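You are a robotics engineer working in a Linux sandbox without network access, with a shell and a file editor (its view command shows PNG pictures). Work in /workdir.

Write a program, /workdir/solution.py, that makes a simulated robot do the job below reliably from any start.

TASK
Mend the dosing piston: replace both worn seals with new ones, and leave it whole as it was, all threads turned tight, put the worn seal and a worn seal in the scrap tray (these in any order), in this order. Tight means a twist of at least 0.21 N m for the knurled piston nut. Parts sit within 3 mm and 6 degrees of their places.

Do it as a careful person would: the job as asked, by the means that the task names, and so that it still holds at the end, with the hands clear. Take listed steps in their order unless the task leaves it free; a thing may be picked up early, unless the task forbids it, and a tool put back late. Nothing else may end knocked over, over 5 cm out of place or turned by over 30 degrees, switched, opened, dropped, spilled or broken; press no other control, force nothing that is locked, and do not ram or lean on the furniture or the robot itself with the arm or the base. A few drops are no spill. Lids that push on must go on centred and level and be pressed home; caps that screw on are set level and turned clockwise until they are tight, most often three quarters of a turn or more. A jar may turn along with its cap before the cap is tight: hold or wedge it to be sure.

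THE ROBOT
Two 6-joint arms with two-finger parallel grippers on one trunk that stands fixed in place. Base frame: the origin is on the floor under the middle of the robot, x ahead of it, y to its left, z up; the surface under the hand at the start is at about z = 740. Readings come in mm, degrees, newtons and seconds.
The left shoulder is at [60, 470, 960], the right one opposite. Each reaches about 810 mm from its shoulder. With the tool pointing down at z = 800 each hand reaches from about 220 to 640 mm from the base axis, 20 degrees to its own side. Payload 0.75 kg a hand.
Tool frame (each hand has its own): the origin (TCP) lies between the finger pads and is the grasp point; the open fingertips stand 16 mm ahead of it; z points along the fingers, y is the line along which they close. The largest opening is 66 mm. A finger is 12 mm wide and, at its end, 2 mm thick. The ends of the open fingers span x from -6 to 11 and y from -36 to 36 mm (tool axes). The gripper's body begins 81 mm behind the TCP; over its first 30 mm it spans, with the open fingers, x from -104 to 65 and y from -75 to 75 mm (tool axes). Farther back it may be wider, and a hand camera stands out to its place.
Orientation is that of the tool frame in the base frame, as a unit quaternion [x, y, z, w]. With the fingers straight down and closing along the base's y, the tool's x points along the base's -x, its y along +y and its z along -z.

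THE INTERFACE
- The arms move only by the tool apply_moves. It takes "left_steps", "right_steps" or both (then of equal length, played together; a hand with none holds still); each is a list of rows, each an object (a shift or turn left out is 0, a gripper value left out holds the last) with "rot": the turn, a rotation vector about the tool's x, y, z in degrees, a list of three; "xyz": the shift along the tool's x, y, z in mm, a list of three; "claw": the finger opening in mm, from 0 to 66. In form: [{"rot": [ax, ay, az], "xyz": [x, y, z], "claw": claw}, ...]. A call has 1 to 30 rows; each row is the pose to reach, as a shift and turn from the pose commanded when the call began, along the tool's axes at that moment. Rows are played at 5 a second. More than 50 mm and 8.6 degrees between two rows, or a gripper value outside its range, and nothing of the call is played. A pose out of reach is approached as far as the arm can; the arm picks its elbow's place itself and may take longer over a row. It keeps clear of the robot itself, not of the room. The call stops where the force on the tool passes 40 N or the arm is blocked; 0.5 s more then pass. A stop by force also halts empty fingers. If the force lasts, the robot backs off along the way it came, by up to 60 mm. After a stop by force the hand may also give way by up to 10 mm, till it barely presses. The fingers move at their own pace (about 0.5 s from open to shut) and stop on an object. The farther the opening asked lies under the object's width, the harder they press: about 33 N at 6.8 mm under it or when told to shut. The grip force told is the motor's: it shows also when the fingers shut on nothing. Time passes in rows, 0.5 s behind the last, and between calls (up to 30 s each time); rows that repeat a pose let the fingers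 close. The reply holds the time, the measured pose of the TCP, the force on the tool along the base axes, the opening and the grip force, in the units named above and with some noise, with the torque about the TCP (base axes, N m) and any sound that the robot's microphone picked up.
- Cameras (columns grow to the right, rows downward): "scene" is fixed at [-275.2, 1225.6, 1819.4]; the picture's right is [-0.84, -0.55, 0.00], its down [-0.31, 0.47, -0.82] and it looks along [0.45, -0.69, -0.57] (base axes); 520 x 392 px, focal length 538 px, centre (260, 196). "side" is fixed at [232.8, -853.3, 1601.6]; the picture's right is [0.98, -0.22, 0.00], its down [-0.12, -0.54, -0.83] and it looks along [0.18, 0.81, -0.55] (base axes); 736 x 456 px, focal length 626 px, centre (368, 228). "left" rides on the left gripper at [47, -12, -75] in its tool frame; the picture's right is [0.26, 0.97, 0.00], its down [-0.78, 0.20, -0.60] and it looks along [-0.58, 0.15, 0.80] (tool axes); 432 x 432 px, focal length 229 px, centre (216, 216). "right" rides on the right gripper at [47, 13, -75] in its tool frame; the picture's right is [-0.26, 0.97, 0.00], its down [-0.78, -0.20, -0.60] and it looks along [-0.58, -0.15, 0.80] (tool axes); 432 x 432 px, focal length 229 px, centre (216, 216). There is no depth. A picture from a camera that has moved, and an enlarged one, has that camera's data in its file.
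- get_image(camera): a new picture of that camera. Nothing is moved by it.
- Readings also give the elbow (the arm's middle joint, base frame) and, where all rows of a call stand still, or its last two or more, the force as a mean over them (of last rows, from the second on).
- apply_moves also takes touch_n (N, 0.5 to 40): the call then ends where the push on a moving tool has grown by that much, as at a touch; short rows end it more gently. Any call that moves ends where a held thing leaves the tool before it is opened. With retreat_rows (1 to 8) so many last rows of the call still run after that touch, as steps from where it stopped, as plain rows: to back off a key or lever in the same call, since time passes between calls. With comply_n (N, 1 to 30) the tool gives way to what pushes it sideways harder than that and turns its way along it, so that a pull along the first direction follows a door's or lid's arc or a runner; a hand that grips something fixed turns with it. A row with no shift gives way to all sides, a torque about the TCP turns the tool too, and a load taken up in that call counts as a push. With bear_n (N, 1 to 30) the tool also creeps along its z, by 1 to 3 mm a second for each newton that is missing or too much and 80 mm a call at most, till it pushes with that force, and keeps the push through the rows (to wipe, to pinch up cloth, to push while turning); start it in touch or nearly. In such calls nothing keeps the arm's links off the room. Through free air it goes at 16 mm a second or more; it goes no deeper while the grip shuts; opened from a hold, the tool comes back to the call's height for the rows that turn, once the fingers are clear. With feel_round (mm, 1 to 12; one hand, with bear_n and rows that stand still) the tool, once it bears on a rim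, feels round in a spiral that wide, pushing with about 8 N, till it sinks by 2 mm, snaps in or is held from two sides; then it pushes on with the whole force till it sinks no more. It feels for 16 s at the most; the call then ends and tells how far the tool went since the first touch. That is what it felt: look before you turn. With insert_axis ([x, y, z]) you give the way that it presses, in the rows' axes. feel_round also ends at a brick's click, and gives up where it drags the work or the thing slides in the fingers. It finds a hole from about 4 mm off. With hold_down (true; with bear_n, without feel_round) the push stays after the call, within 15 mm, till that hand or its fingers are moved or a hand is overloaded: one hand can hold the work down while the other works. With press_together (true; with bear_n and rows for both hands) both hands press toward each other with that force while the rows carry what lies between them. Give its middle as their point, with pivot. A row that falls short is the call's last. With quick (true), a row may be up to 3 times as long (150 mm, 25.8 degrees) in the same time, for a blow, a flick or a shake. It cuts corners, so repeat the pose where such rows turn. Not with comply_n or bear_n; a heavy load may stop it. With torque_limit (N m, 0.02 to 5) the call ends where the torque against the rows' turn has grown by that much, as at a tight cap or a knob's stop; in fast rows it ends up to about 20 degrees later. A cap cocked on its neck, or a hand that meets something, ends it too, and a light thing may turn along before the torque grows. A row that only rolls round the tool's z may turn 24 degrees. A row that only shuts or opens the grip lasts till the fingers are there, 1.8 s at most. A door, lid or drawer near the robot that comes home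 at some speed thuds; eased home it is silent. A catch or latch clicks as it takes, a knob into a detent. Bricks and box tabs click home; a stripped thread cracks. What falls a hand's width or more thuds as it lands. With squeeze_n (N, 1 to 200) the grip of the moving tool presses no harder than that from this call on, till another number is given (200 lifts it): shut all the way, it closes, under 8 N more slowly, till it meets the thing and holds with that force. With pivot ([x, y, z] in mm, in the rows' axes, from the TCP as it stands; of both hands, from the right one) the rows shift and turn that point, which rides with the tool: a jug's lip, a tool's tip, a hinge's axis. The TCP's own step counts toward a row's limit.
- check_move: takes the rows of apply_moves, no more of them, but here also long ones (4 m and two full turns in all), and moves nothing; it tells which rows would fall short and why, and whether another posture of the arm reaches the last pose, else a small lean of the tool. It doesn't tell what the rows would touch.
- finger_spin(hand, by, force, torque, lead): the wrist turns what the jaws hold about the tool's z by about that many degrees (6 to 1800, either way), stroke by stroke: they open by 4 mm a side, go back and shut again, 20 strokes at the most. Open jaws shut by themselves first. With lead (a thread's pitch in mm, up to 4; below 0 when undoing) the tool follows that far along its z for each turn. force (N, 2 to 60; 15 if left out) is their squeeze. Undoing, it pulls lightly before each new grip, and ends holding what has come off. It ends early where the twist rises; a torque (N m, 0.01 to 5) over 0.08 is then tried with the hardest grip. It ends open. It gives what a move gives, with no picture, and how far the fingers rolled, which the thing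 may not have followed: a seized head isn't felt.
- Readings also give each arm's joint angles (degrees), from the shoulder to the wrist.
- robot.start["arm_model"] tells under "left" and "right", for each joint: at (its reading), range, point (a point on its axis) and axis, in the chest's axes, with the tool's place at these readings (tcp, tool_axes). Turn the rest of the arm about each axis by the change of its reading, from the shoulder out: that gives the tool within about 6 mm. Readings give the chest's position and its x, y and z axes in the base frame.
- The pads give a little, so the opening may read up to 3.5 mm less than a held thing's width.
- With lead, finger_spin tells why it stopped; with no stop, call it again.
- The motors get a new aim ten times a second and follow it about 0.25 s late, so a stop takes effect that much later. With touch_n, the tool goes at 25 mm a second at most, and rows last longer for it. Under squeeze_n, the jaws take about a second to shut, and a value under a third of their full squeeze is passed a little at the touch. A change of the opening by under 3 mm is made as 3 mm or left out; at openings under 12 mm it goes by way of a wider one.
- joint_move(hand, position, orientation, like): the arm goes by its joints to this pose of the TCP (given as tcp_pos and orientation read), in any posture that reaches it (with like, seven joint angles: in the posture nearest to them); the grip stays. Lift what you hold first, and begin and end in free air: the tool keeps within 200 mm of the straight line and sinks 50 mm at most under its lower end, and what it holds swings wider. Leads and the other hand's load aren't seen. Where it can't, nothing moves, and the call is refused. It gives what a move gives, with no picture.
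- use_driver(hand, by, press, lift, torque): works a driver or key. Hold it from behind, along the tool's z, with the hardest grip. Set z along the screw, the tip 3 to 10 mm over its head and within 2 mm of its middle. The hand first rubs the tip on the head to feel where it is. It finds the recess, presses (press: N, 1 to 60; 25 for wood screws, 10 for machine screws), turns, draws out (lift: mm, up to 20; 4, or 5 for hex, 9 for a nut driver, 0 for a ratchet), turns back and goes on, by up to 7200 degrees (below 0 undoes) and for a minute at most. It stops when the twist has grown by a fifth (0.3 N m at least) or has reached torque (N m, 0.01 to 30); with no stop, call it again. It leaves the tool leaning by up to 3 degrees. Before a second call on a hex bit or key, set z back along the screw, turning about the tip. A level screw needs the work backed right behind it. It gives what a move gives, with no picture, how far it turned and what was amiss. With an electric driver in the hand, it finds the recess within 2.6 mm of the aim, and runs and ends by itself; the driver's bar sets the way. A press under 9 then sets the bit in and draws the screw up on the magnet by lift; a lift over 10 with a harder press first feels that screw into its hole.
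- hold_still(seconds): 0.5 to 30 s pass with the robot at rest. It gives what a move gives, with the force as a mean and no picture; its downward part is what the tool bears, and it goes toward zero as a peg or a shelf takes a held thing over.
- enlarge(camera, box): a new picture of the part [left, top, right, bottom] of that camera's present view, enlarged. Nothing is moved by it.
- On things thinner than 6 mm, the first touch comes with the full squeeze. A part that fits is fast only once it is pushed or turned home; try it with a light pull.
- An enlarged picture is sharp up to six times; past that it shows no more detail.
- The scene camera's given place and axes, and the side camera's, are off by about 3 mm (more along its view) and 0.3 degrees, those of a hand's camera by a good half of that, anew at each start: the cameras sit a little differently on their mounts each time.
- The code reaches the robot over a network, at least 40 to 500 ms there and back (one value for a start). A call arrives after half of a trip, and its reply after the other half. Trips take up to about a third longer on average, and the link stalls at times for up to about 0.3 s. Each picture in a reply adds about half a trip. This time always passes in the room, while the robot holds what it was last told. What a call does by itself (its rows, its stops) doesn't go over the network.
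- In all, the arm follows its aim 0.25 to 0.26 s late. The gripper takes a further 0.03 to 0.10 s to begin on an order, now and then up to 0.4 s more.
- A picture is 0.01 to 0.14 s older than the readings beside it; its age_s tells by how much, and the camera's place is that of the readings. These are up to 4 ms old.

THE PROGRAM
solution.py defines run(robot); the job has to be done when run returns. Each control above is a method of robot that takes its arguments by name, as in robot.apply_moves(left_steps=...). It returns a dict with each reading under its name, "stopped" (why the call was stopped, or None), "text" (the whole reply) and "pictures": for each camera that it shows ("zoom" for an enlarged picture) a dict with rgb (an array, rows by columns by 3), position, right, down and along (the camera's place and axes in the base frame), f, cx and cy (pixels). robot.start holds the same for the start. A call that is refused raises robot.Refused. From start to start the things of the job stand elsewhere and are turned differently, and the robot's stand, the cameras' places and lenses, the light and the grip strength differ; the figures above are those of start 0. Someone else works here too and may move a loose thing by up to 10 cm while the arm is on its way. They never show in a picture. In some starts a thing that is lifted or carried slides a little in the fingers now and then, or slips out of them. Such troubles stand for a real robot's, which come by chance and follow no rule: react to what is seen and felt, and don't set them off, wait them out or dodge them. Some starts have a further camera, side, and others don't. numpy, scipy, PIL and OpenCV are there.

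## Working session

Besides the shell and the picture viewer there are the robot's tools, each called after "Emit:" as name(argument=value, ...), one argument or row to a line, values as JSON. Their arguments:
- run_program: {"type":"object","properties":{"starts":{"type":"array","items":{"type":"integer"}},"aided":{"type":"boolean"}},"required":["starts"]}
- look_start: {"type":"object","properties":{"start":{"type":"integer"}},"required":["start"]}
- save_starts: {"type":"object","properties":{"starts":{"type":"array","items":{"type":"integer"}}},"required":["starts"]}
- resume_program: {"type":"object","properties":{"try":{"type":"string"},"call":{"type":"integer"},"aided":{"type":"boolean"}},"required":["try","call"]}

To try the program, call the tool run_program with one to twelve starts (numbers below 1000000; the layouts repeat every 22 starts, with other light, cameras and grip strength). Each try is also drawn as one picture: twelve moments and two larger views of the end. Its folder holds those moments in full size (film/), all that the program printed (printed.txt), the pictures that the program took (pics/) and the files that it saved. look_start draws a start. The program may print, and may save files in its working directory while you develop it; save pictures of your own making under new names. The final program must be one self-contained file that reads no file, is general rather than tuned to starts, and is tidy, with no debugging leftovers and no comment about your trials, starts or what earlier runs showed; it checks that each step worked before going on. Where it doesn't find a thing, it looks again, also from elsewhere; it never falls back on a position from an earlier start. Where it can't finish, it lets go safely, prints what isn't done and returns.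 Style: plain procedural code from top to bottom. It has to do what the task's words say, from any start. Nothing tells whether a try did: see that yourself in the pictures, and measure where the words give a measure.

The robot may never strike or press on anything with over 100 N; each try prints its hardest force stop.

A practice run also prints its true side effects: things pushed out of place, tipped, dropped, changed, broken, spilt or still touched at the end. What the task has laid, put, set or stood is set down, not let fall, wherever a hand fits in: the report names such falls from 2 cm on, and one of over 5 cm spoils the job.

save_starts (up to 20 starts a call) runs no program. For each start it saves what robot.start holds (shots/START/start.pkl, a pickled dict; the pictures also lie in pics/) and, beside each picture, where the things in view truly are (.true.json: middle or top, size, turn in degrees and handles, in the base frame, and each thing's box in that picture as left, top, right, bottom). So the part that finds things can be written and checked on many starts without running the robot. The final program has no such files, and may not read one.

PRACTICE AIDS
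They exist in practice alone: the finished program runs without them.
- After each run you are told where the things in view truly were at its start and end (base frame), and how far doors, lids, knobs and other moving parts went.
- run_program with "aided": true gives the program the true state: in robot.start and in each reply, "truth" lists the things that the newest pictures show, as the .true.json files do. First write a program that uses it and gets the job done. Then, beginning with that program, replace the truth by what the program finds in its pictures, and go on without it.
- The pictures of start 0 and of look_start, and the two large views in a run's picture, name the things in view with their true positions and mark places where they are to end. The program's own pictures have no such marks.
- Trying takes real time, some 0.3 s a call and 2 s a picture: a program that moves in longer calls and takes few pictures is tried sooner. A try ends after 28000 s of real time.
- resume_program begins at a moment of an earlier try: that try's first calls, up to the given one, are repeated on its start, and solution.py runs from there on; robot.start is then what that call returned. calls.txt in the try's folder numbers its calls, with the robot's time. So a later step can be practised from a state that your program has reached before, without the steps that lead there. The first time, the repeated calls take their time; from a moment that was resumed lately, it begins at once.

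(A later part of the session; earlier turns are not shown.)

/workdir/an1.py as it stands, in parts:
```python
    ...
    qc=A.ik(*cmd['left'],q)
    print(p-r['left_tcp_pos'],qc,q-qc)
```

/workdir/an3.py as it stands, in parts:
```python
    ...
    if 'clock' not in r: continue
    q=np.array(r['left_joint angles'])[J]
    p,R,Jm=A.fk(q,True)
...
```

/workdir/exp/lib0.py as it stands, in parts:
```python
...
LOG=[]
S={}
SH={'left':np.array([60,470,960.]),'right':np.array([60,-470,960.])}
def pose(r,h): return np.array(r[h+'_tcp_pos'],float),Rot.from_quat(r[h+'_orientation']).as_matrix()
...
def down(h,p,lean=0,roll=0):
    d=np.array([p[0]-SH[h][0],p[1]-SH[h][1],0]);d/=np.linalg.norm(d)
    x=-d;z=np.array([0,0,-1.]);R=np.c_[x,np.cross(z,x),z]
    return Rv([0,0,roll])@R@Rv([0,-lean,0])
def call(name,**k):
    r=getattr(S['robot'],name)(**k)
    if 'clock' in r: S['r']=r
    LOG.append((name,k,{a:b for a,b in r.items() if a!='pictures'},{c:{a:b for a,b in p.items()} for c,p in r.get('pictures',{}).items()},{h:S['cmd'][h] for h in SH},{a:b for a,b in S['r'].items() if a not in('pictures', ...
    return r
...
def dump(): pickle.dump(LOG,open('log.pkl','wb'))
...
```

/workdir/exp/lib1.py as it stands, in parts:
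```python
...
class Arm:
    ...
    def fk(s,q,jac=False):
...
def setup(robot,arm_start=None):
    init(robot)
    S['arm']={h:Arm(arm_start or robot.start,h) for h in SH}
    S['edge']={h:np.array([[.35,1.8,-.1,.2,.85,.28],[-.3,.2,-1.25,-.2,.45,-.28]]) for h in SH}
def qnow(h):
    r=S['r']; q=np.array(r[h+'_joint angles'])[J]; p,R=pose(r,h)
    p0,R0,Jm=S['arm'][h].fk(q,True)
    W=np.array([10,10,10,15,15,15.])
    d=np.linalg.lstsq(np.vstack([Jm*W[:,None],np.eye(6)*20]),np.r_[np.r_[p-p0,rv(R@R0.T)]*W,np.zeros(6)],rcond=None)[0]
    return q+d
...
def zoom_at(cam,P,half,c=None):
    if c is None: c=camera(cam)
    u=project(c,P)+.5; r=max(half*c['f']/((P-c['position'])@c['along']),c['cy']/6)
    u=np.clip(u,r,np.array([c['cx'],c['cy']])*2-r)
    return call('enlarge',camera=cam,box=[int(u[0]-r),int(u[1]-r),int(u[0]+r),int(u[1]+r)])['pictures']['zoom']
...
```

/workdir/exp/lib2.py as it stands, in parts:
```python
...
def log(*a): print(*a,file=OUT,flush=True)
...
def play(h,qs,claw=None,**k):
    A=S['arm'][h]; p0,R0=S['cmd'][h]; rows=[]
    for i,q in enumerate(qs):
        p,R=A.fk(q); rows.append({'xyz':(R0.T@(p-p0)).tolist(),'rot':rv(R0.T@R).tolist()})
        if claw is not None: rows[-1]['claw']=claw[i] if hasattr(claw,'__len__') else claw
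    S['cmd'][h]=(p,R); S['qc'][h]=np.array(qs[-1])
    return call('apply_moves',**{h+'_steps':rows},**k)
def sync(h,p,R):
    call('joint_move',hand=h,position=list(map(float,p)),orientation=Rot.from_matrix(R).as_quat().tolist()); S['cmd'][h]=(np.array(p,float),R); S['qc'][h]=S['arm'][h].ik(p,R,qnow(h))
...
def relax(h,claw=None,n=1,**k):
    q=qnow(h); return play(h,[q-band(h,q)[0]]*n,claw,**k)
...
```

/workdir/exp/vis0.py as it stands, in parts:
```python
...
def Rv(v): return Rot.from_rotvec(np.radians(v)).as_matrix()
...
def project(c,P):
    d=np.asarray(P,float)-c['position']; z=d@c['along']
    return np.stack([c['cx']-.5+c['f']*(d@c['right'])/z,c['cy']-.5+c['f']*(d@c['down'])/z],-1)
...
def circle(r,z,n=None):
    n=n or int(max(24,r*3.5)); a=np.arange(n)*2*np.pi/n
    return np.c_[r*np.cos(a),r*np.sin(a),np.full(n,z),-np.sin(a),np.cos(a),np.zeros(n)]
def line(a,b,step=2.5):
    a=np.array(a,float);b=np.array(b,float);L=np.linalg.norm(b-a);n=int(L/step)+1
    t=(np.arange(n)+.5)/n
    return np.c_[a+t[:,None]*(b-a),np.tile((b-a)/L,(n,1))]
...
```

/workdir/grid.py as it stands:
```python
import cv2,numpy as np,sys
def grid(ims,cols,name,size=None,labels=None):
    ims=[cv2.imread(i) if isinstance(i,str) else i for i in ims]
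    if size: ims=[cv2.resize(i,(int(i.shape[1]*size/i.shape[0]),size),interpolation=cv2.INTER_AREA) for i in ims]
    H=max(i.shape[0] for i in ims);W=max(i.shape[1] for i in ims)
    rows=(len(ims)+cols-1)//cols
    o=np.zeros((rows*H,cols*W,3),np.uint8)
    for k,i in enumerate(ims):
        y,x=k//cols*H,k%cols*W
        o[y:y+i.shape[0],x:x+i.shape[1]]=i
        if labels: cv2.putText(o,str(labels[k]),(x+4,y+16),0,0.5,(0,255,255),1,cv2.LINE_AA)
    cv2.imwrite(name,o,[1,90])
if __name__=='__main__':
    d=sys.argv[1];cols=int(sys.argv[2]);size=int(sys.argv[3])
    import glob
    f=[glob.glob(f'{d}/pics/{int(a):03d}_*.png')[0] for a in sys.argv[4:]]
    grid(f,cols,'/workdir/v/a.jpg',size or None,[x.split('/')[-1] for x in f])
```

View /workdir/v/a.jpg

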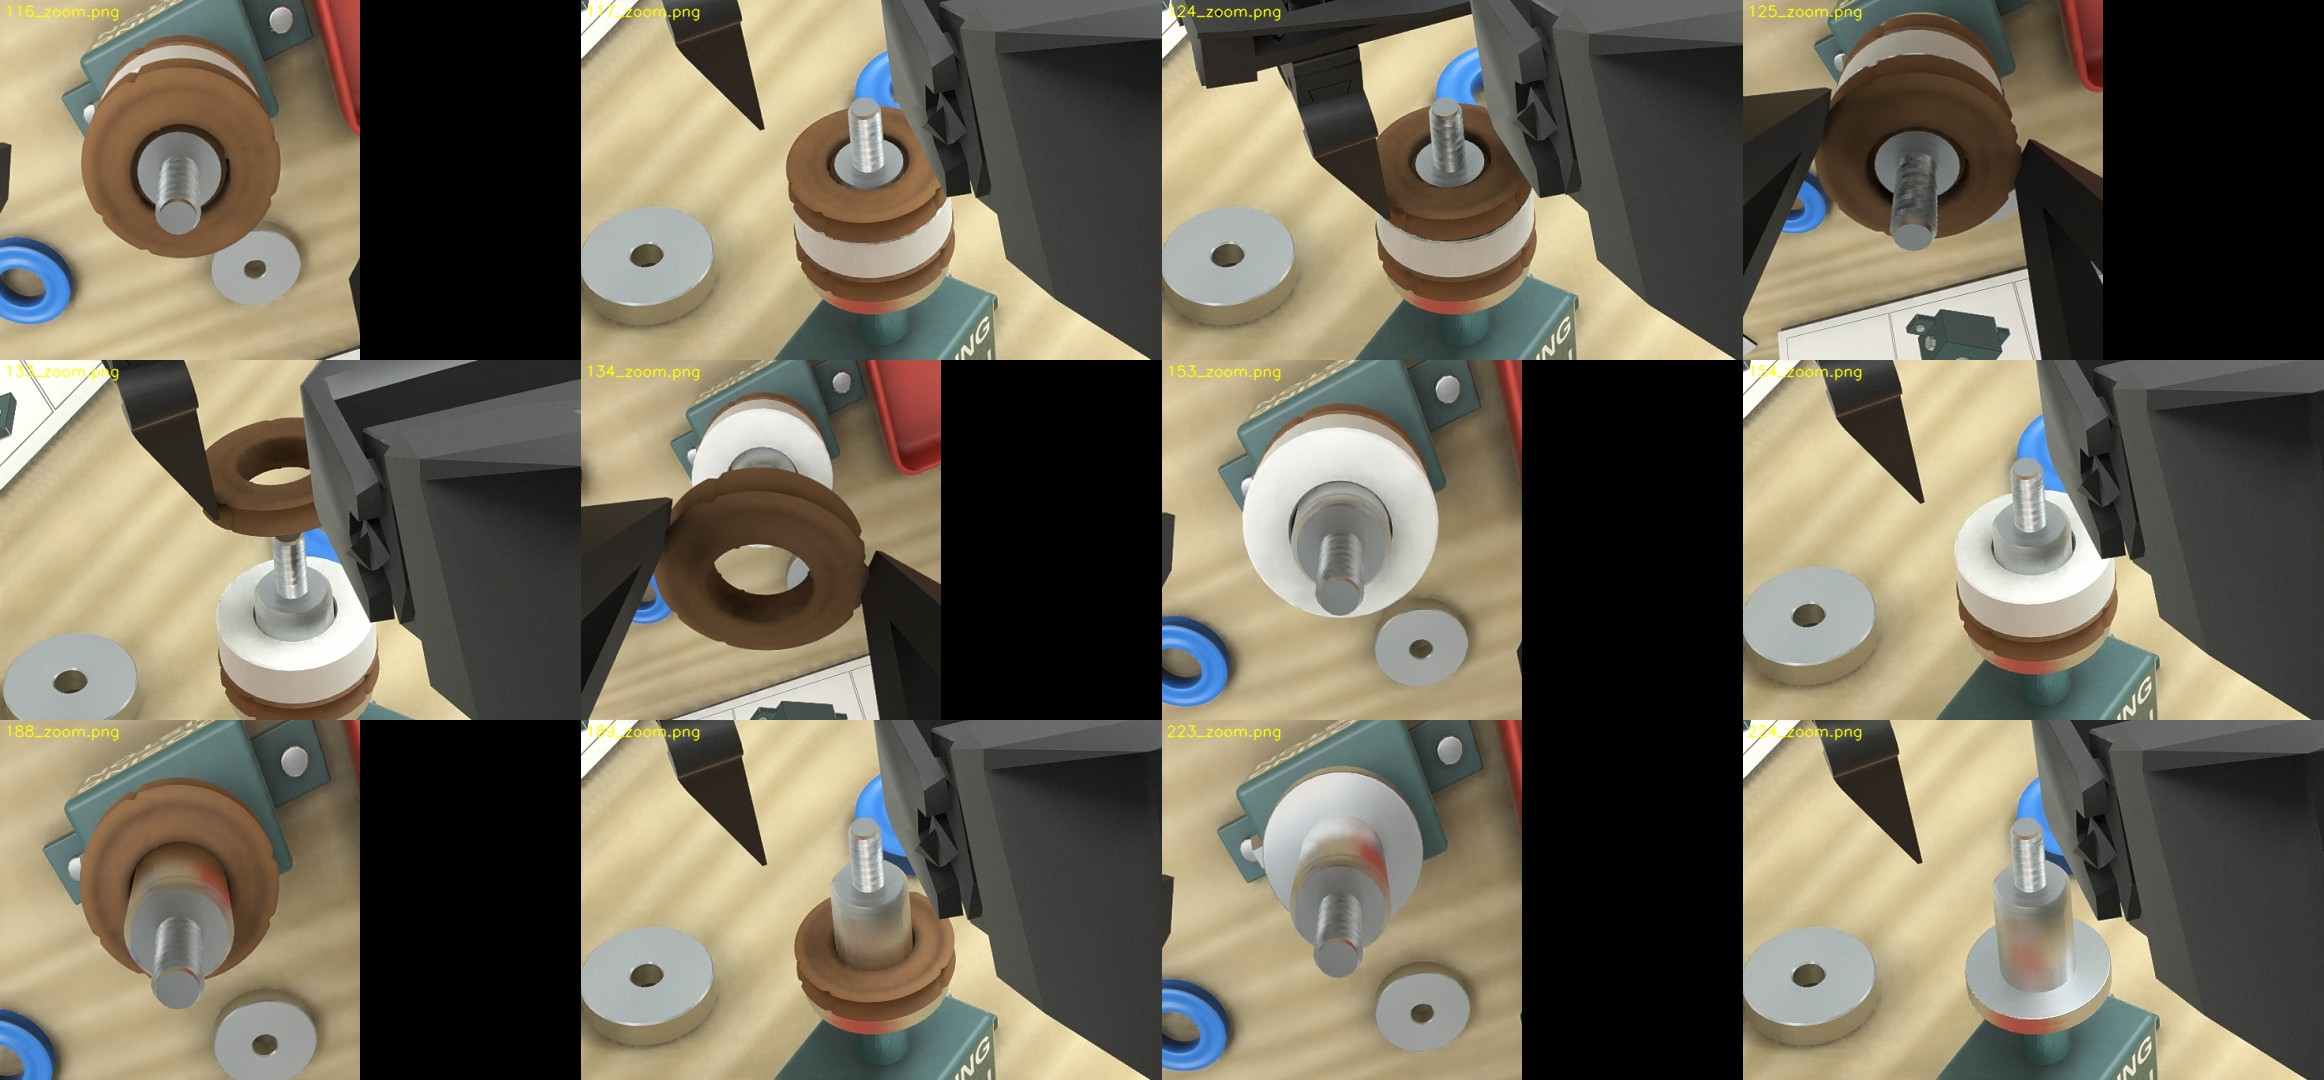

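```bash
cd /workdir; cat > an5.py <<'E'
import pickle,sys
exec(open('exp/vis0.py').read())
from grid import grid
np.set_printoptions(precision=2,suppress=True,linewidth=200)
L=pickle.load(open('runs/009_start4/log.pkl','rb'))
ims=[]
for k in (148,149,116,117):
    pic=L[k-1][3]['zoom']
    im=cv2.resize(pic['rgb'][:,:,::-1],None,fx=2,fy=2,interpolation=cv2.INTER_CUBIC)
    u=project(pic,[442,113,845.])*2
    print(k,pic['f']/((np.array([442,113,845.])-pic['position'])@pic['along'])*2,'px/mm',pic['rgb'].shape,pic['along'],u)
    x=int(u[0]); ims.append(im[:780,max(0,x-260):max(0,x-260)+520])
grid(ims,4,'v/a.jpg')
E
python3 an5.py
```

```text
148 8.201065916004566 px/mm (456, 736, 3) [ 0.34 -0.65 -0.68] [738.08 438.11]
149 7.113083862439581 px/mm (392, 520, 3) [ 0.69  0.67 -0.26] [523.21 361.7 ]
116 8.201065916004566 px/mm (456, 736, 3) [ 0.34 -0.65 -0.68] [738.08 438.11]
117 7.113083862439581 px/mm (392, 520, 3) [ 0.69  0.67 -0.26] [523.21 361.7 ]
```

View /workdir/v/a.jpg

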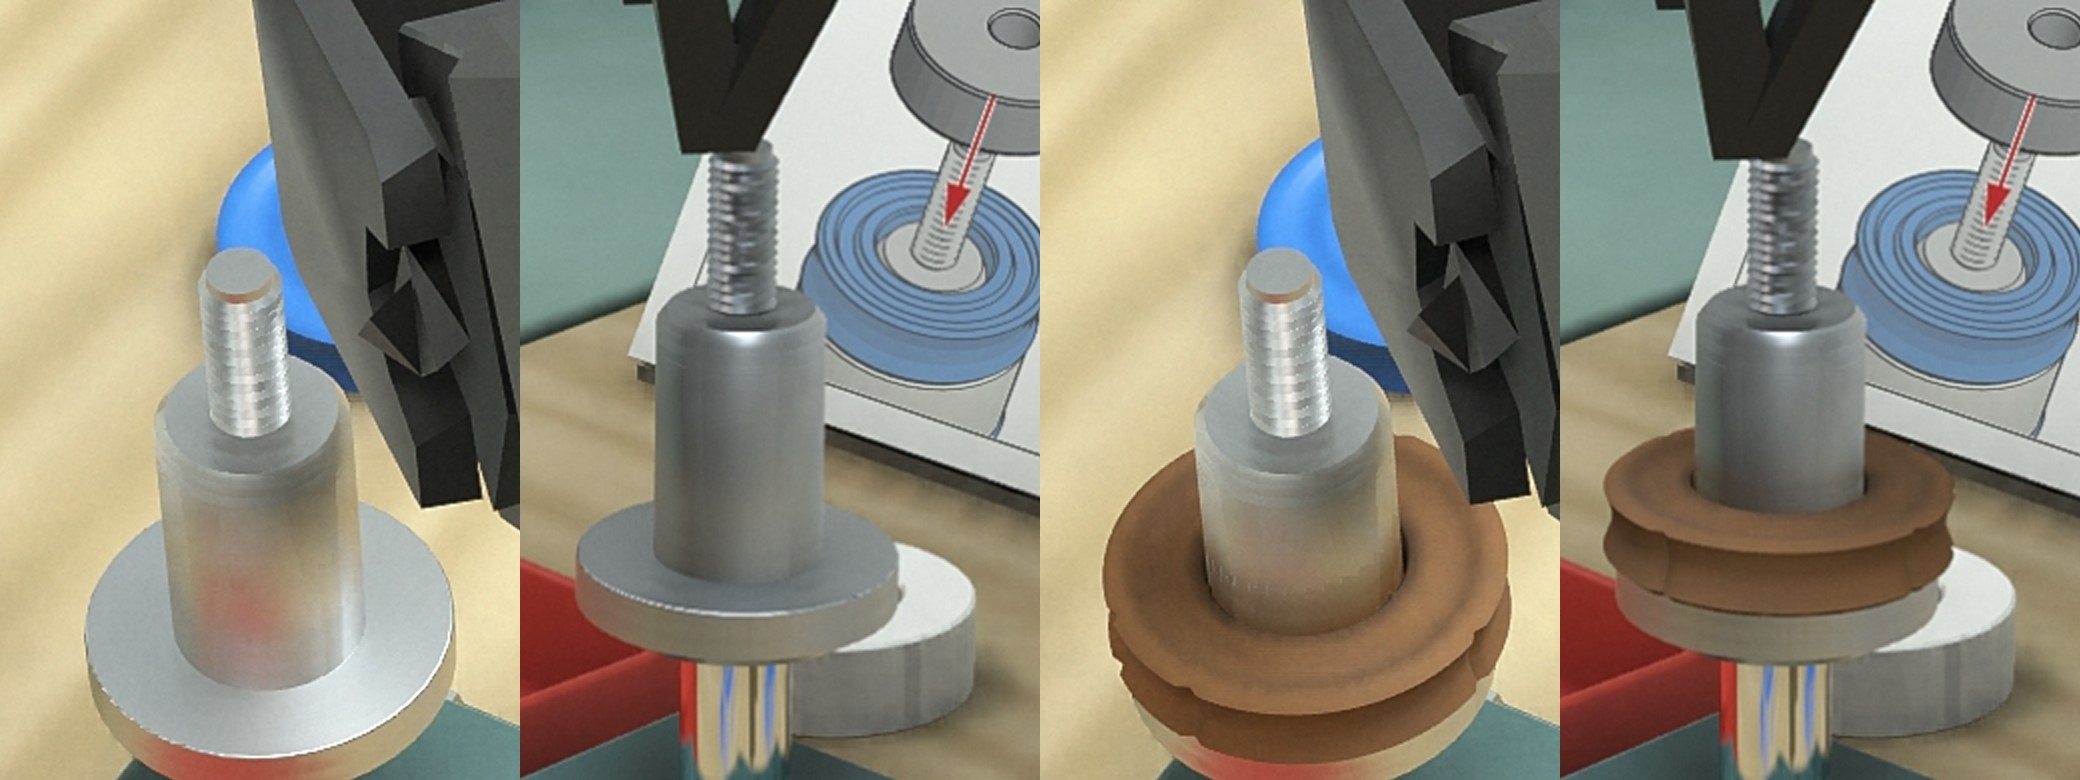

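```bash
cd /workdir; cat > exp/e7.py <<'E'
def run(robot):
    setup(robot); h='left'; S['cams']=robot.start['pictures']; S['qc']={x:qnow(x) for x in SH}
    sync('right',[200,-600,1100],down('right',[200,-600]))
    P=np.array([442,113,880.]); cam=S['cams']['scene']
    T=np.array([330,130,900.]); v=T+[0,0,100]-cam['position']; v/=np.linalg.norm(v)
    z=np.array([0,0,-1.]); z-=v*(z@v); z/=np.linalg.norm(z)
    for y in (v,np.cross(z,v)):
        R=np.c_[np.cross(y,z),y,z]
        for k in (1,-1):
            try:
                sync(h,T,R@Rv([0,0,90-90*k])); zoom_at('scene',T-110*z,150); log(len(LOG))
            except robot.Refused as e: log(e)
    d=(P-SH[h])[:2]; d/=np.linalg.norm(d)
    for back,zz,lean,rl in ((200,1000,0,0),(100,1020,-20,0),(0,1020,30,165),(100,1000,0,90)):
        try:
            p=np.r_[P[:2]-back*d,zz]; sync(h,p,Rv([0,0,0])@down(h,p,lean)@Rv([0,0,rl])); call('get_image',camera=h)
        except robot.Refused as e: log(e)
    dump()
E
cat exp/lib0.py exp/vis0.py exp/lib1.py exp/lib2.py exp/e7.py > solution.py
```

```text
(no output)
```

Emit:
run_program(
  starts=[4],
  aided=true,
)

```text
start 4: the program ran to its end; ended at 26 s after 17 calls; force stops 0; side effects: none; picture: runs/010_start4/film.png
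truly, at the start (base frame, mm): new seal middle [324.0, 54.0, 745.0], turned 142.0 degrees; guide ring middle [442.0, 113.0, 834.0], turned -90.0 degrees; new seal middle [502.0, -10.0, 745.0], turned 66.0 degrees; follower plate middle [442.0, 113.0, 858.0], turned -90.0 degrees; knurled piston nut middle [442.0, 113.0, 872.0], turned -90.0 degrees; worn seal middle [442.0, 113.0, 820.0], turned -90.0 degrees; worn seal middle [442.0, 113.0, 847.0], turned -90.0 degrees; scrap top [426.0, 218.0, 744.0], turned -92.0 degrees; white spares box left front ear middle [330.0, -165.0, 741.0], turned to -0.0 degrees (shut 90.0, open 0.0); white spares box left side middle [422.0, -165.0, 741.0], turned to -0.0 degrees (shut 90.0, open 0.0); white spares box left back ear middle [514.0, -165.0, 741.0], turned to 0.0 degrees (shut 90.0, open 0.0); white spares box front wall middle [330.0, -272.0, 741.0], turned to -0.0 degrees (shut 90.0, open 0.0); white spares box wall top middle [301.0, -272.0, 741.0], turned to -0.0 degrees (shut 90.0, open 0.0); white spares box inner wall middle [273.0, -272.0, 741.0], turned to -0.0 degrees (shut 90.0, open 0.0); white spares box middle [422.0, -272.0, 741.0], turned -90.0 degrees; white spares box back wall middle [515.0, -272.0, 741.0], turned to -0.0 degrees (shut 90.0, open 0.0)
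truly, at the end (base frame, mm): new seal middle [324.0, 54.0, 745.0], turned 142.0 degrees; guide ring middle [442.0, 113.0, 834.0], turned -90.0 degrees; new seal middle [502.0, -10.0, 745.0], turned 66.0 degrees; follower plate middle [442.0, 113.0, 858.0], turned -90.0 degrees; knurled piston nut middle [442.0, 113.0, 872.0], turned -90.0 degrees; worn seal middle [442.0, 113.0, 820.0], turned -90.0 degrees; worn seal middle [442.0, 113.0, 847.0], turned -90.0 degrees; scrap top [426.0, 218.0, 744.0], turned -92.0 degrees; scrap tray middle [426.0, 218.0, 754.0], turned -92.0 degrees; coil plug middle [377.0, 393.0, 754.0], turned -90.0 degrees; knurled coil nut middle [312.0, 393.0, 748.0], turned 90.0 degrees; bronze silencer middle [454.0, 418.0, 770.0], turned -90.0 degrees; pressure gauge middle [510.0, 418.0, 778.0], turned -90.0 degrees; coil plug middle [377.0, 453.0, 754.0], turned -90.0 degrees; knurled coil nut middle [312.0, 453.0, 748.0], turned 90.0 degrees; fittings block middle [482.0, 453.0, 749.0], turned -90.0 degrees
truly, parts that move: white spares box left front ear turns from 90 (shut) to 0 (open) degrees: -0 at the start, -0 to -0 on the way, -0 at the end; white spares box left side turns from 90 (shut) to 0 (open) degrees: -0 at the start, -0 to -0 on the way, -0 at the end; white spares box left back ear turns from 90 (shut) to 0 (open) degrees: 0 at the start, 0 to 0 on the way, 0 at the end; white spares box front wall turns from 90 (shut) to 0 (open) degrees: -0 at the start, -0 to -0 on the way, -0 at the end; white spares box wall top turns from 90 (shut) to 0 (open) degrees: -0 at the start, -0 to -0 on the way, -0 at the end; white spares box inner wall turns from 90 (shut) to 0 (open) degrees: -0 at the start, -0 to -0 on the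 way, -0 at the end; white spares box back wall turns from 90 (shut) to 0 (open) degrees: -0 at the start, -0 to -0 on the way, -0 at the end; white spares box right front ear turns from 90 (shut) to 0 (open) degrees: -0 at the start, -0 to -0 on the way, -0 at the end
```

```bash
cd /workdir; cat runs/010_start4/log.txt; cat > an6.py <<'E'
import pickle,sys
exec(open('exp/vis0.py').read())
from grid import grid
L=pickle.load(open('runs/010_start4/log.pkl','rb'))
ims=[];hs=[]
for l in L:
    if l[0]=='enlarge':
        pic=l[3]['zoom']; r=l[5]; p=np.array(r['left_tcp_pos']);R=Rot.from_quat(r['left_orientation']).as_matrix()
        im=cv2.resize(np.clip((pic['rgb'][:,:,::-1]/255.)**.6*255,0,255).astype(np.uint8),None,fx=2,fy=2,interpolation=cv2.INTER_CUBIC)
        a=0 if abs(R[:,0]@pic['along'])<.5 else 1
        for s in range(-100,101,25):
            for z in range(-250,26,25):
                u=((project(pic,p+R[:,a]*s+R[:,2]*z)+.5)*2).astype(int); cv2.circle(im,tuple(u),2,(0,255,0) if s and z%100 else (0,0,255),-1)
        u=((project(pic,p+R[:,a]*100)+.5)*2).astype(int); cv2.putText(im,'+'+'xy'[a],tuple(u),0,.7,(0,0,255),2)
        ims.append(im[:,170:870])
    if l[0]=='get_image': hs.append(l[3]['left']['rgb'][:,:,::-1])
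grid([ims[0],ims[2],ims[1]],3,'v/a.jpg'); grid(hs,4,'v/b.jpg')
E
python3 an6.py
```

```text
3
5
7
9
```

View /workdir/v/a.jpg

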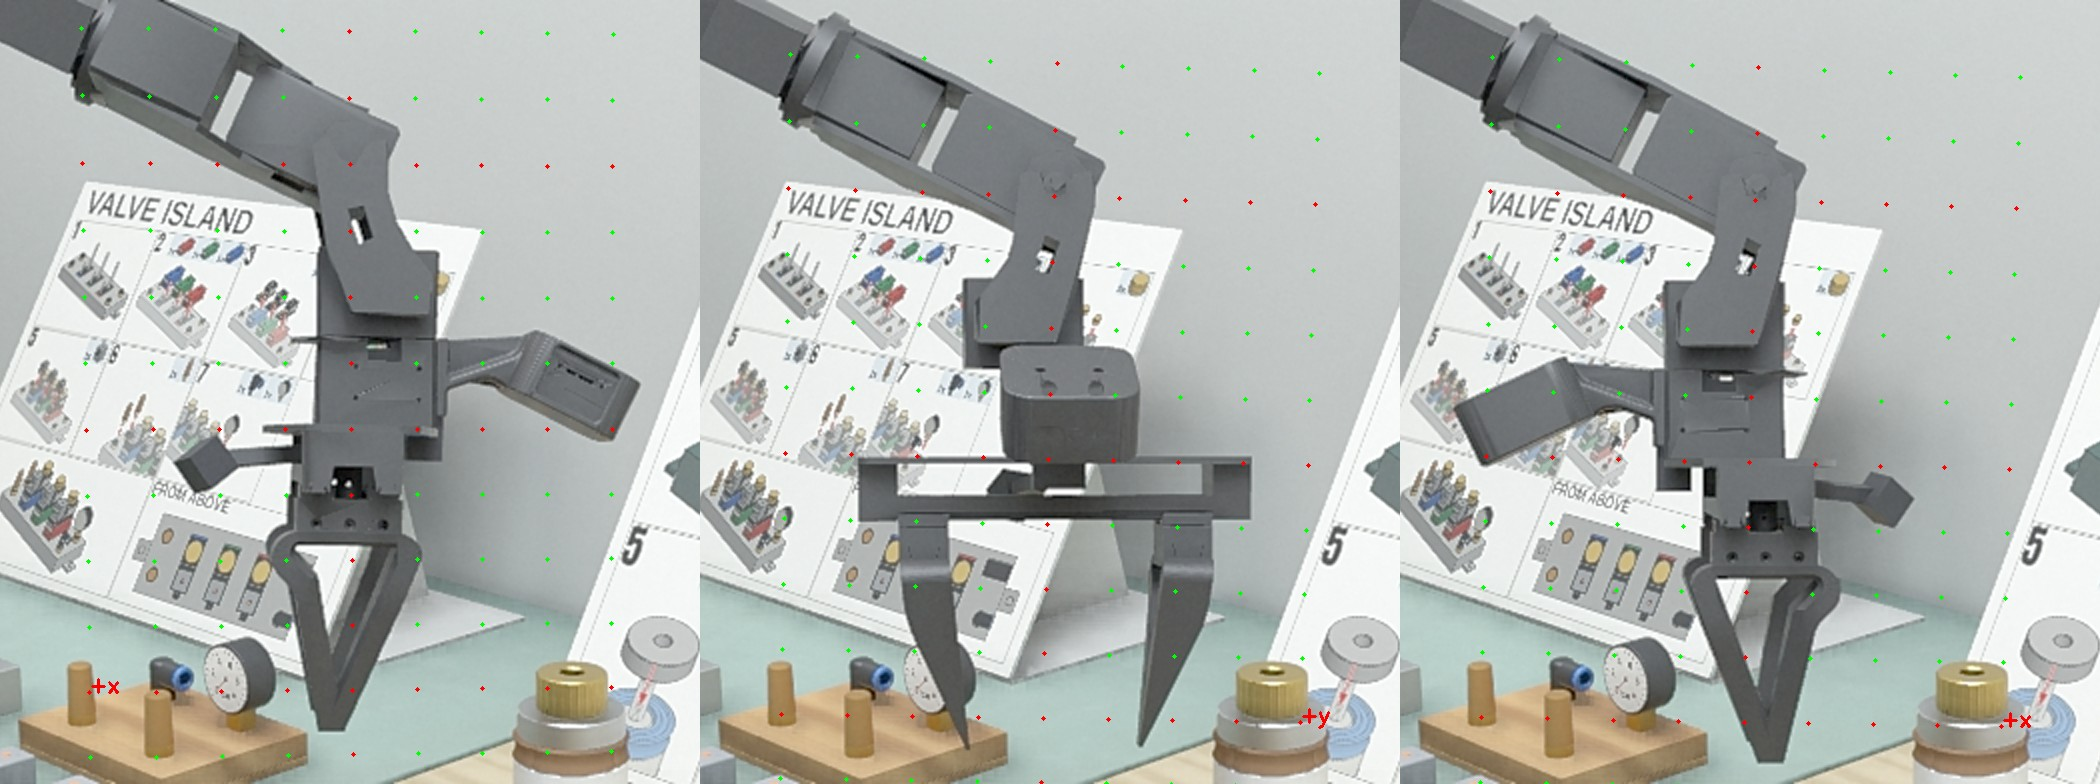

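View /workdir/v/b.jpg

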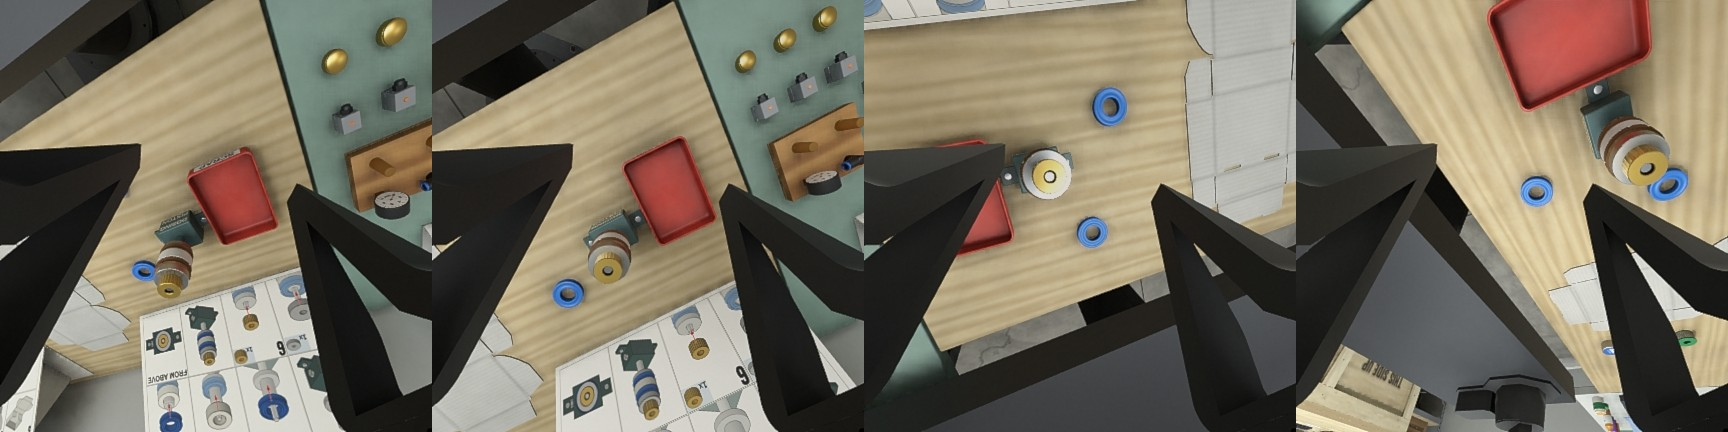

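```bash
cd /workdir; cat > exp/e8.py <<'E'
def run(robot):
    setup(robot); h='left'; S['cams']=robot.start['pictures']; S['qc']={x:qnow(x) for x in SH}
    P=np.array([442,113,930.]); sync(h,P,down(h,P))
    for j,st in ((4,.07),(3,.07),(2,.12),(1,.16),(0,.07)):
        relax(h); q0=qnow(h); qc=S['qc'][h].copy(); out=[]; p0=pose(S['r'],h)[0]; Jm=S['arm'][h].fk(q0,True)[2][:3,j]
        for s in [1]*9+[-1]*16:
            qc[j]+=s*st; play(h,[qc.copy()]); out.append((pose(S['r'],h)[0]-p0)@Jm/(Jm@Jm))
        log(j,st,np.array(out),'others',qnow(h)-q0)
    dump()
E
cat exp/lib0.py exp/vis0.py exp/lib1.py exp/lib2.py exp/e8.py > solution.py
```

```text
(no output)
```

Emit:
run_program(
  starts=[4,22],
  aided=true,
)

```text
start 4: the program ran to its end; ended at 108 s after 131 calls; force stops 0; side effects: none; picture: runs/011_start4/film.png
truly, at the start (base frame, mm): new seal middle [324.0, 54.0, 745.0], turned 142.0 degrees; guide ring middle [442.0, 113.0, 834.0], turned -90.0 degrees; new seal middle [502.0, -10.0, 745.0], turned 66.0 degrees; follower plate middle [442.0, 113.0, 858.0], turned -90.0 degrees; knurled piston nut middle [442.0, 113.0, 872.0], turned -90.0 degrees; worn seal middle [442.0, 113.0, 820.0], turned -90.0 degrees; worn seal middle [442.0, 113.0, 847.0], turned -90.0 degrees; scrap top [426.0, 218.0, 744.0], turned -92.0 degrees; white spares box left front ear middle [330.0, -165.0, 741.0], turned to -0.0 degrees (shut 90.0, open 0.0); white spares box left side middle [422.0, -165.0, 741.0], turned to -0.0 degrees (shut 90.0, open 0.0); white spares box left back ear middle [514.0, -165.0, 741.0], turned to 0.0 degrees (shut 90.0, open 0.0); white spares box front wall middle [330.0, -272.0, 741.0], turned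 to -0.0 degrees (shut 90.0, open 0.0); white spares box wall top middle [301.0, -272.0, 741.0], turned to -0.0 degrees (shut 90.0, open 0.0); white spares box inner wall middle [273.0, -272.0, 741.0], turned to -0.0 degrees (shut 90.0, open 0.0); white spares box middle [422.0, -272.0, 741.0], turned -90.0 degrees; white spares box back wall middle [515.0, -272.0, 741.0], turned to -0.0 degrees (shut 90.0, open 0.0)
truly, at the end (base frame, mm): new seal middle [324.0, 54.0, 745.0], turned 142.0 degrees; guide ring middle [442.0, 113.0, 834.0], turned -90.0 degrees; new seal middle [502.0, -10.0, 745.0], turned 66.0 degrees; follower plate middle [442.0, 113.0, 858.0], turned -90.0 degrees; knurled piston nut middle [442.0, 113.0, 872.0], turned -90.0 degrees; worn seal middle [442.0, 113.0, 820.0], turned -90.0 degrees; worn seal middle [442.0, 113.0, 847.0], turned -90.0 degrees; scrap top [426.0, 218.0, 744.0], turned -92.0 degrees; scrap tray middle [426.0, 218.0, 754.0], turned -92.0 degrees; piston leaflet middle [721.0, 95.0, 873.0], turned -90.0 degrees; white spares box left front ear middle [330.0, -165.0, 741.0], turned to -0.0 degrees (shut 90.0, open 0.0); white spares box left side middle [422.0, -165.0, 741.0], turned to -0.0 degrees (shut 90.0, open 0.0); coil plug middle [377.0, 393.0, 754.0], turned -90.0 degrees; bronze silencer middle [454.0, 418.0, 770.0], turned -90.0 degrees; pressure gauge middle [510.0, 418.0, 778.0], turned -90.0 degrees; white spares box left back ear middle [514.0, -165.0, 741.0], turned to 0.0 degrees (shut 90.0, open 0.0)
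truly, parts that move: white spares box left front ear turns from 90 (shut) to 0 (open) degrees: -0 at the start, -0 to -0 on the way, -0 at the end; white spares box left side turns from 90 (shut) to 0 (open) degrees: -0 at the start, -0 to -0 on the way, -0 at the end; white spares box left back ear turns from 90 (shut) to 0 (open) degrees: 0 at the start, 0 to 0 on the way, 0 at the end; white spares box front wall turns from 90 (shut) to 0 (open) degrees: -0 at the start, -0 to -0 on the way, -0 at the end; white spares box wall top turns from 90 (shut) to 0 (open) degrees: -0 at the start, -0 to -0 on the way, -0 at the end; white spares box inner wall turns from 90 (shut) to 0 (open) degrees: -0 at the start, -0 to -0 on the way, -0 at the end; white spares box back wall turns from 90 (shut) to 0 (open) degrees: -0 at the start, -0 to -0 on the way, -0 at the end

start 22: the program ran to its end; ended at 116 s after 131 calls; force stops 0; side effects: none; picture: runs/011_start22/film.png
truly, at the start (base frame, mm): new seal middle [639.0, 78.0, 745.0], turned -90.0 degrees; guide ring middle [542.0, 163.0, 834.0], turned -90.0 degrees; new seal middle [406.0, 1.0, 745.0], turned 19.0 degrees; follower plate middle [542.0, 163.0, 858.0], turned -90.0 degrees; knurled piston nut middle [542.0, 163.0, 872.0], turned -90.0 degrees; worn seal middle [542.0, 163.0, 820.0], turned -90.0 degrees; worn seal middle [542.0, 163.0, 847.0], turned -90.0 degrees; scrap top [410.0, 182.0, 744.0], turned -119.0 degrees; scrap tray middle [410.0, 182.0, 754.0], turned -119.0 degrees; white spares box left front ear middle [430.0, -115.0, 741.0], turned to -0.0 degrees (shut 90.0, open 0.0); white spares box inner wall middle [373.0, -222.0, 741.0], turned to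 -0.0 degrees (shut 90.0, open 0.0); white spares box wall top middle [401.0, -222.0, 741.0], turned to -0.0 degrees (shut 90.0, open 0.0); white spares box front wall middle [430.0, -222.0, 741.0], turned to -0.0 degrees (shut 90.0, open 0.0); white spares box left side middle [522.0, -115.0, 741.0], turned to -0.0 degrees (shut 90.0, open 0.0); knurled coil nut middle [412.0, 443.0, 748.0], turned 90.0 degrees; coil plug middle [477.0, 443.0, 754.0], turned -90.0 degrees
truly, at the end (base frame, mm): new seal middle [639.0, 78.0, 745.0], turned -90.0 degrees; guide ring middle [542.0, 163.0, 834.0], turned -90.0 degrees; new seal middle [406.0, 1.0, 745.0], turned 19.0 degrees; follower plate middle [542.0, 163.0, 858.0], turned -90.0 degrees; knurled piston nut middle [542.0, 163.0, 872.0], turned -90.0 degrees; worn seal middle [542.0, 163.0, 820.0], turned -90.0 degrees; worn seal middle [542.0, 163.0, 847.0], turned -90.0 degrees; scrap top [410.0, 182.0, 744.0], turned -119.0 degrees; scrap tray middle [410.0, 182.0, 754.0], turned -119.0 degrees; white spares box left front ear middle [430.0, -115.0, 741.0], turned to -0.0 degrees (shut 90.0, open 0.0); white spares box left side middle [522.0, -115.0, 741.0], turned to -0.0 degrees (shut 90.0, open 0.0); white spares box inner wall middle [373.0, -222.0, 741.0], turned to -0.0 degrees (shut 90.0, open 0.0); white spares box wall top middle [401.0, -222.0, 741.0], turned to -0.0 degrees (shut 90.0, open 0.0); white spares box front wall middle [430.0, -222.0, 741.0], turned to -0.0 degrees (shut 90.0, open 0.0); white spares box left back ear middle [614.0, -116.0, 741.0], turned to 0.0 degrees (shut 90.0, open 0.0); white spares box middle [522.0, -222.0, 741.0], turned -90.0 degrees
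truly, parts that move: white spares box left front ear turns from 90 (shut) to 0 (open) degrees: -0 at the start, -0 to -0 on the way, -0 at the end; white spares box inner wall turns from 90 (shut) to 0 (open) degrees: -0 at the start, -0 to -0 on the way, -0 at the end; white spares box wall top turns from 90 (shut) to 0 (open) degrees: -0 at the start, -0 to -0 on the way, -0 at the end; white spares box front wall turns from 90 (shut) to 0 (open) degrees: -0 at the start, -0 to -0 on the way, -0 at the end; white spares box left side turns from 90 (shut) to 0 (open) degrees: -0 at the start, -0 to -0 on the way, -0 at the end; white spares box left back ear turns from 90 (shut) to 0 (open) degrees: 0 at the start, 0 to 0 on the way, 0 at the end
```

```bash
cd /workdir; cat runs/011_start*/log.txt
```

```text
4 0.07 [-0.04 -0.04 -0.    0.1   0.22  0.34  0.34  0.34  0.34  0.34  0.36  0.37  0.37  0.33  0.33  0.35  0.35 -0.12 -0.12 -0.12 -0.1  -0.1  -0.15 -0.78 -0.8 ] others [ 0.06 -0.09 -0.14 -0.23 -0.62  0.04]
3 0.07 [ 0.03  0.05  0.07  0.11  0.13  0.13  0.17  0.15  0.17  0.17  0.17  0.19  0.21  0.19  0.19  0.19  0.19  0.04 -0.02  0.   -0.   -0.02 -0.02 -0.04 -0.34] others [ 0.01 -0.14  0.02 -0.38 -0.17  0.02]
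2 0.12 [-0.02  0.42  0.46  0.54  0.53  0.48  0.78  1.    0.98  0.96  0.84  0.83  0.82  0.64  0.53  0.51  0.4   0.34  0.07 -0.06 -0.06 -0.07 -0.44 -0.58 -0.66] others [ 0.06 -0.16 -0.51 -0.04  0.08  0.02]
1 0.16 [-0.    0.01  0.02  0.06  0.19  0.29  0.4   0.41  0.95  0.93  0.84  0.86  0.78  0.78  0.81  0.76  0.72  0.7   0.43  0.41  0.29  0.22  0.17 -0.25 -0.41] others [ 0.03 -0.51  0.17 -0.08 -0.12  0.01]
0 0.07 [-0.05 -0.04  0.01  0.06  0.14  0.29  0.31  0.32  0.41  0.42  0.42  0.42  0.42  0.42  0.42  0.38  0.36  0.35  0.29  0.29  0.28  0.26  0.2  -0.08 -0.09] others [-0.09 -0.13 -0.49  0.01  0.65  0.07]
4 0.07 [-0.12  0.    0.12  0.08  0.08  0.21  0.21  0.21  0.22  0.24  0.24  0.24  0.32  0.33  0.33 -0.02 -0.02  0.    0.    0.   -0.34 -0.34 -0.34 -0.34 -0.69] others [-0.03 -0.08  0.02  0.01 -0.7  -0.01]
3 0.07 [ 0.    0.   -0.02  0.    0.    0.    0.43  0.43  0.43  0.45  0.43  0.43  0.43  0.41  0.03  0.11  0.11  0.11  0.11 -0.22 -0.2  -0.2  -0.2  -0.37 -0.51] others [-0.04 -0.15  0.13 -0.4  -0.06  0.04]
2 0.12 [-0.04  0.02  0.02  0.11  0.43  0.47  0.54  0.65  0.91  0.98  1.    0.93  0.76  0.69  0.65  0.29  0.13 -0.07 -0.05 -0.02 -0.25 -0.5  -0.53 -0.73 -0.76] others [-0.02 -0.13 -0.61 -0.01 -0.   -0.01]
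1 0.16 [ 0.02  0.02  0.07  0.09  0.1   0.21  0.22  0.69  0.75  0.75  0.75  0.77  0.72  0.71  0.7   0.68  0.67  0.6   0.57  0.54  0.4   0.35 -0.28 -0.3  -0.3 ] others [ 0.03 -0.15 -0.29  0.1   0.6   0.  ]
0 0.07 [ 0.    0.    0.02  0.02  0.02  0.09  0.1   0.22  0.23  0.23  0.24  0.25  0.26  0.26  0.26  0.25  0.25  0.23  0.22  0.2   0.18  0.04  0.02  0.01 -0.11] others [-0.13 -0.15 -0.03  0.06  0.19 -0.18]
```

```bash
cd /workdir; cat > an7.py <<'E'
import pickle,sys,numpy as np
import matplotlib; matplotlib.use('Agg'); import matplotlib.pyplot as plt
fig,ax=plt.subplots(2,1,figsize=(15,9))
for a,d in zip(ax,('011_start4','011_start22')):
    L=pickle.load(open(f'runs/{d}/log.pkl','rb'))
    q=np.array([l[2]['left_joint angles'] for l in L])[:,[0,1,3,4,5,6]]
    for j in range(6): a.plot(q[:,j]-q[0,j]+j*1.5,'.-',label=str(j))
    for k in range(6): a.axvline(1+26*k,color='k',lw=.5)
    a.grid(); a.legend()
plt.tight_layout(); plt.savefig('v/a.png',dpi=80)
print(L[5][1]); print(L[5][2]['text'])
E
python3 an7.py
```

```text
Traceback (most recent call last):
  File "/workdir/an7.py", line 2, in <module>
    import matplotlib; matplotlib.use('Agg'); import matplotlib.pyplot as plt
    ^^^^^^^^^^^^^^^^^
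ModuleNotFoundError: No module named 'matplotlib'
```

```bash
cd /workdir; cat > plot.py <<'E'
import cv2,numpy as np
COL=[(200,0,0),(0,150,0),(0,0,220),(0,150,200),(180,0,180),(90,90,90),(0,0,0)]
def plot(series,W=1400,H=420,vl=(),step=1):
    im=np.full((H,W,3),255,np.uint8); lo=min(np.min(s) for s in series)-.2; hi=max(np.max(s) for s in series)+.2; n=max(len(s) for s in series)
    Y=lambda v:int(H-(v-lo)/(hi-lo)*H); X=lambda i:int(30+i/n*(W-30))
    for v in np.arange(np.ceil(lo/step)*step,hi,step): cv2.line(im,(0,Y(v)),(W,Y(v)),(225,)*3); cv2.putText(im,'%g'%v,(0,Y(v)),0,.4,0)
    for v in vl: cv2.line(im,(X(v),0),(X(v),H),(150,)*3)
    for k,s in enumerate(series): cv2.polylines(im,[np.array([[X(i),Y(v)] for i,v in enumerate(s)])],False,COL[k%7],1,cv2.LINE_AA)
    return im
E
cat > an7.py <<'E'
import pickle,sys,numpy as np,cv2
from plot import plot
ims=[]
for d in ('011_start4','011_start22'):
    L=pickle.load(open(f'runs/{d}/log.pkl','rb'))
    q=np.array([l[2]['left_joint angles'] for l in L])[:,[0,1,3,4,5,6]]
    ims.append(plot([q[:,j]-q[0,j]+j*1.5 for j in range(6)],vl=[1+26*k for k in range(6)]))
cv2.imwrite('v/a.png',np.vstack(ims))
print(L[5][1]); print(L[5][2]['text'][:900])
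E
python3 an7.py
```

```text
{'left_steps': [{'xyz': [0.2440186734701081, 0.001557726957963601, -0.00025135489103431867], 'rot': [-0.00044684308453809114, 0.06999857373828759, 2.421236663048731e-06]}]}
clock: 5.9
left_tcp_pos: [440.1, 118.0, 920.4]
left_orientation: [0.363, 0.932, 0.005, -0.013]
left_contact_force: [2.1, -1.4, 0.4]
left_ft_torque: [-0.02, 0.0, -0.04]
left_gripper_width: 66.0
left_finger_force: 0.0
left_joint angles: [42.8, 36.7, 0.0, 61.9, 0.0, 83.1, 0.1]
left_elbow: [227.1, 316.1, 1165.1]
right_tcp_pos: [344.2, -75.7, 1027.4]
right_orientation: [-0.003, 1.0, -0.009, -0.006]
right_contact_force: [-0.2, 0.0, -0.2]
right_ft_torque: [-0.01, 0.03, 0.03]
right_gripper_width: 66.0
right_finger_force: 0.3
right_joint angles: [54.2, 27.6, 0.0, 57.0, 0.1, 96.7, 53.9]
right_elbow: [171.8, -315.1, 1197.8]
left joints allow a turn about the tool's z of: [170.0, -170.0]
chest position: [-0.1, 0.0, 960.2]
chest axes: [[1.0, 0.0, 0.0], [0.0, 1.0, 0.0], [0.0, 0.0, 1.0]]
```

View /workdir/v/a.png

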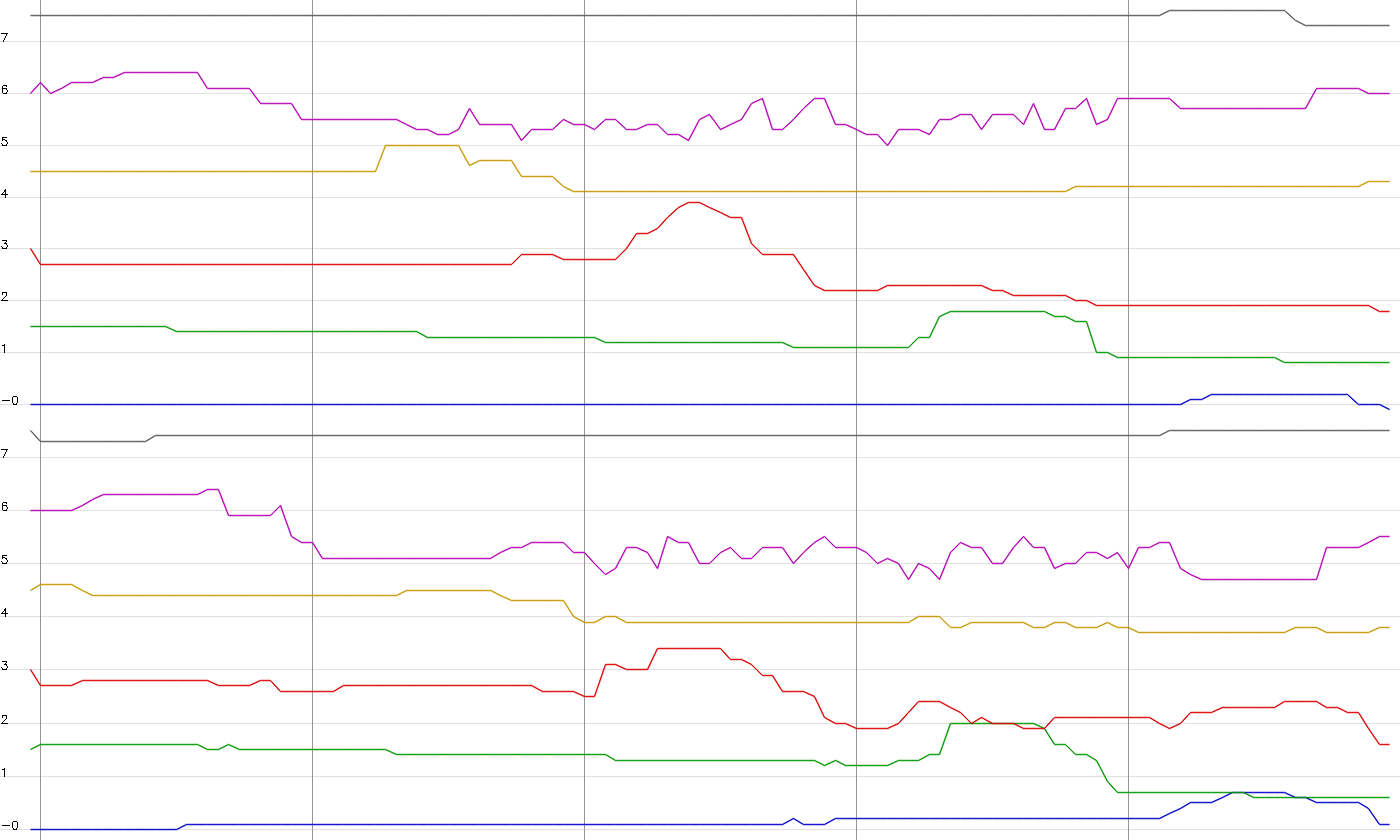

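```bash
cd /workdir; cat > exp/e8.py <<'E'
def run(robot):
    setup(robot); h='left'; S['cams']=robot.start['pictures']; S['qc']={x:qnow(x) for x in SH}
    P=np.array([442,113,930.]); sync(h,P,down(h,P)); relax(h); qc=S['qc'][h].copy(); E=np.eye(6)
    def series(tag,seqs,n):
        out=[];ps=[]
        for i in range(n):
            for s in seqs:
                play(h,[qc+x for x in s]); out.append(qnow(h)-qc); ps.append(pose(S['r'],h)[0]-P)
        log(tag); log(np.array(out).T[[0,1,2,3,4]]); log(np.array(ps).T)
    series('zero',[[0*E[1]]],5)
    series('shoulder in band',[[.3*E[1]],[0*E[1]]],7)
    series('wrist hop',[[2*E[4]],[0*E[4]]],7)
    series('wrist hop one call',[[2*E[4]+2*E[3],0*E[4]]],10)
    series('wrist hop, hold',[[2*E[4]+2*E[3],0*E[4],0*E[4],0*E[4]]],10)
    series('roll hop',[[10*E[5],0*E[4]]],10)
    dump()
E
cat exp/lib0.py exp/vis0.py exp/lib1.py exp/lib2.py exp/e8.py > solution.py
```

```text
(no output)
```

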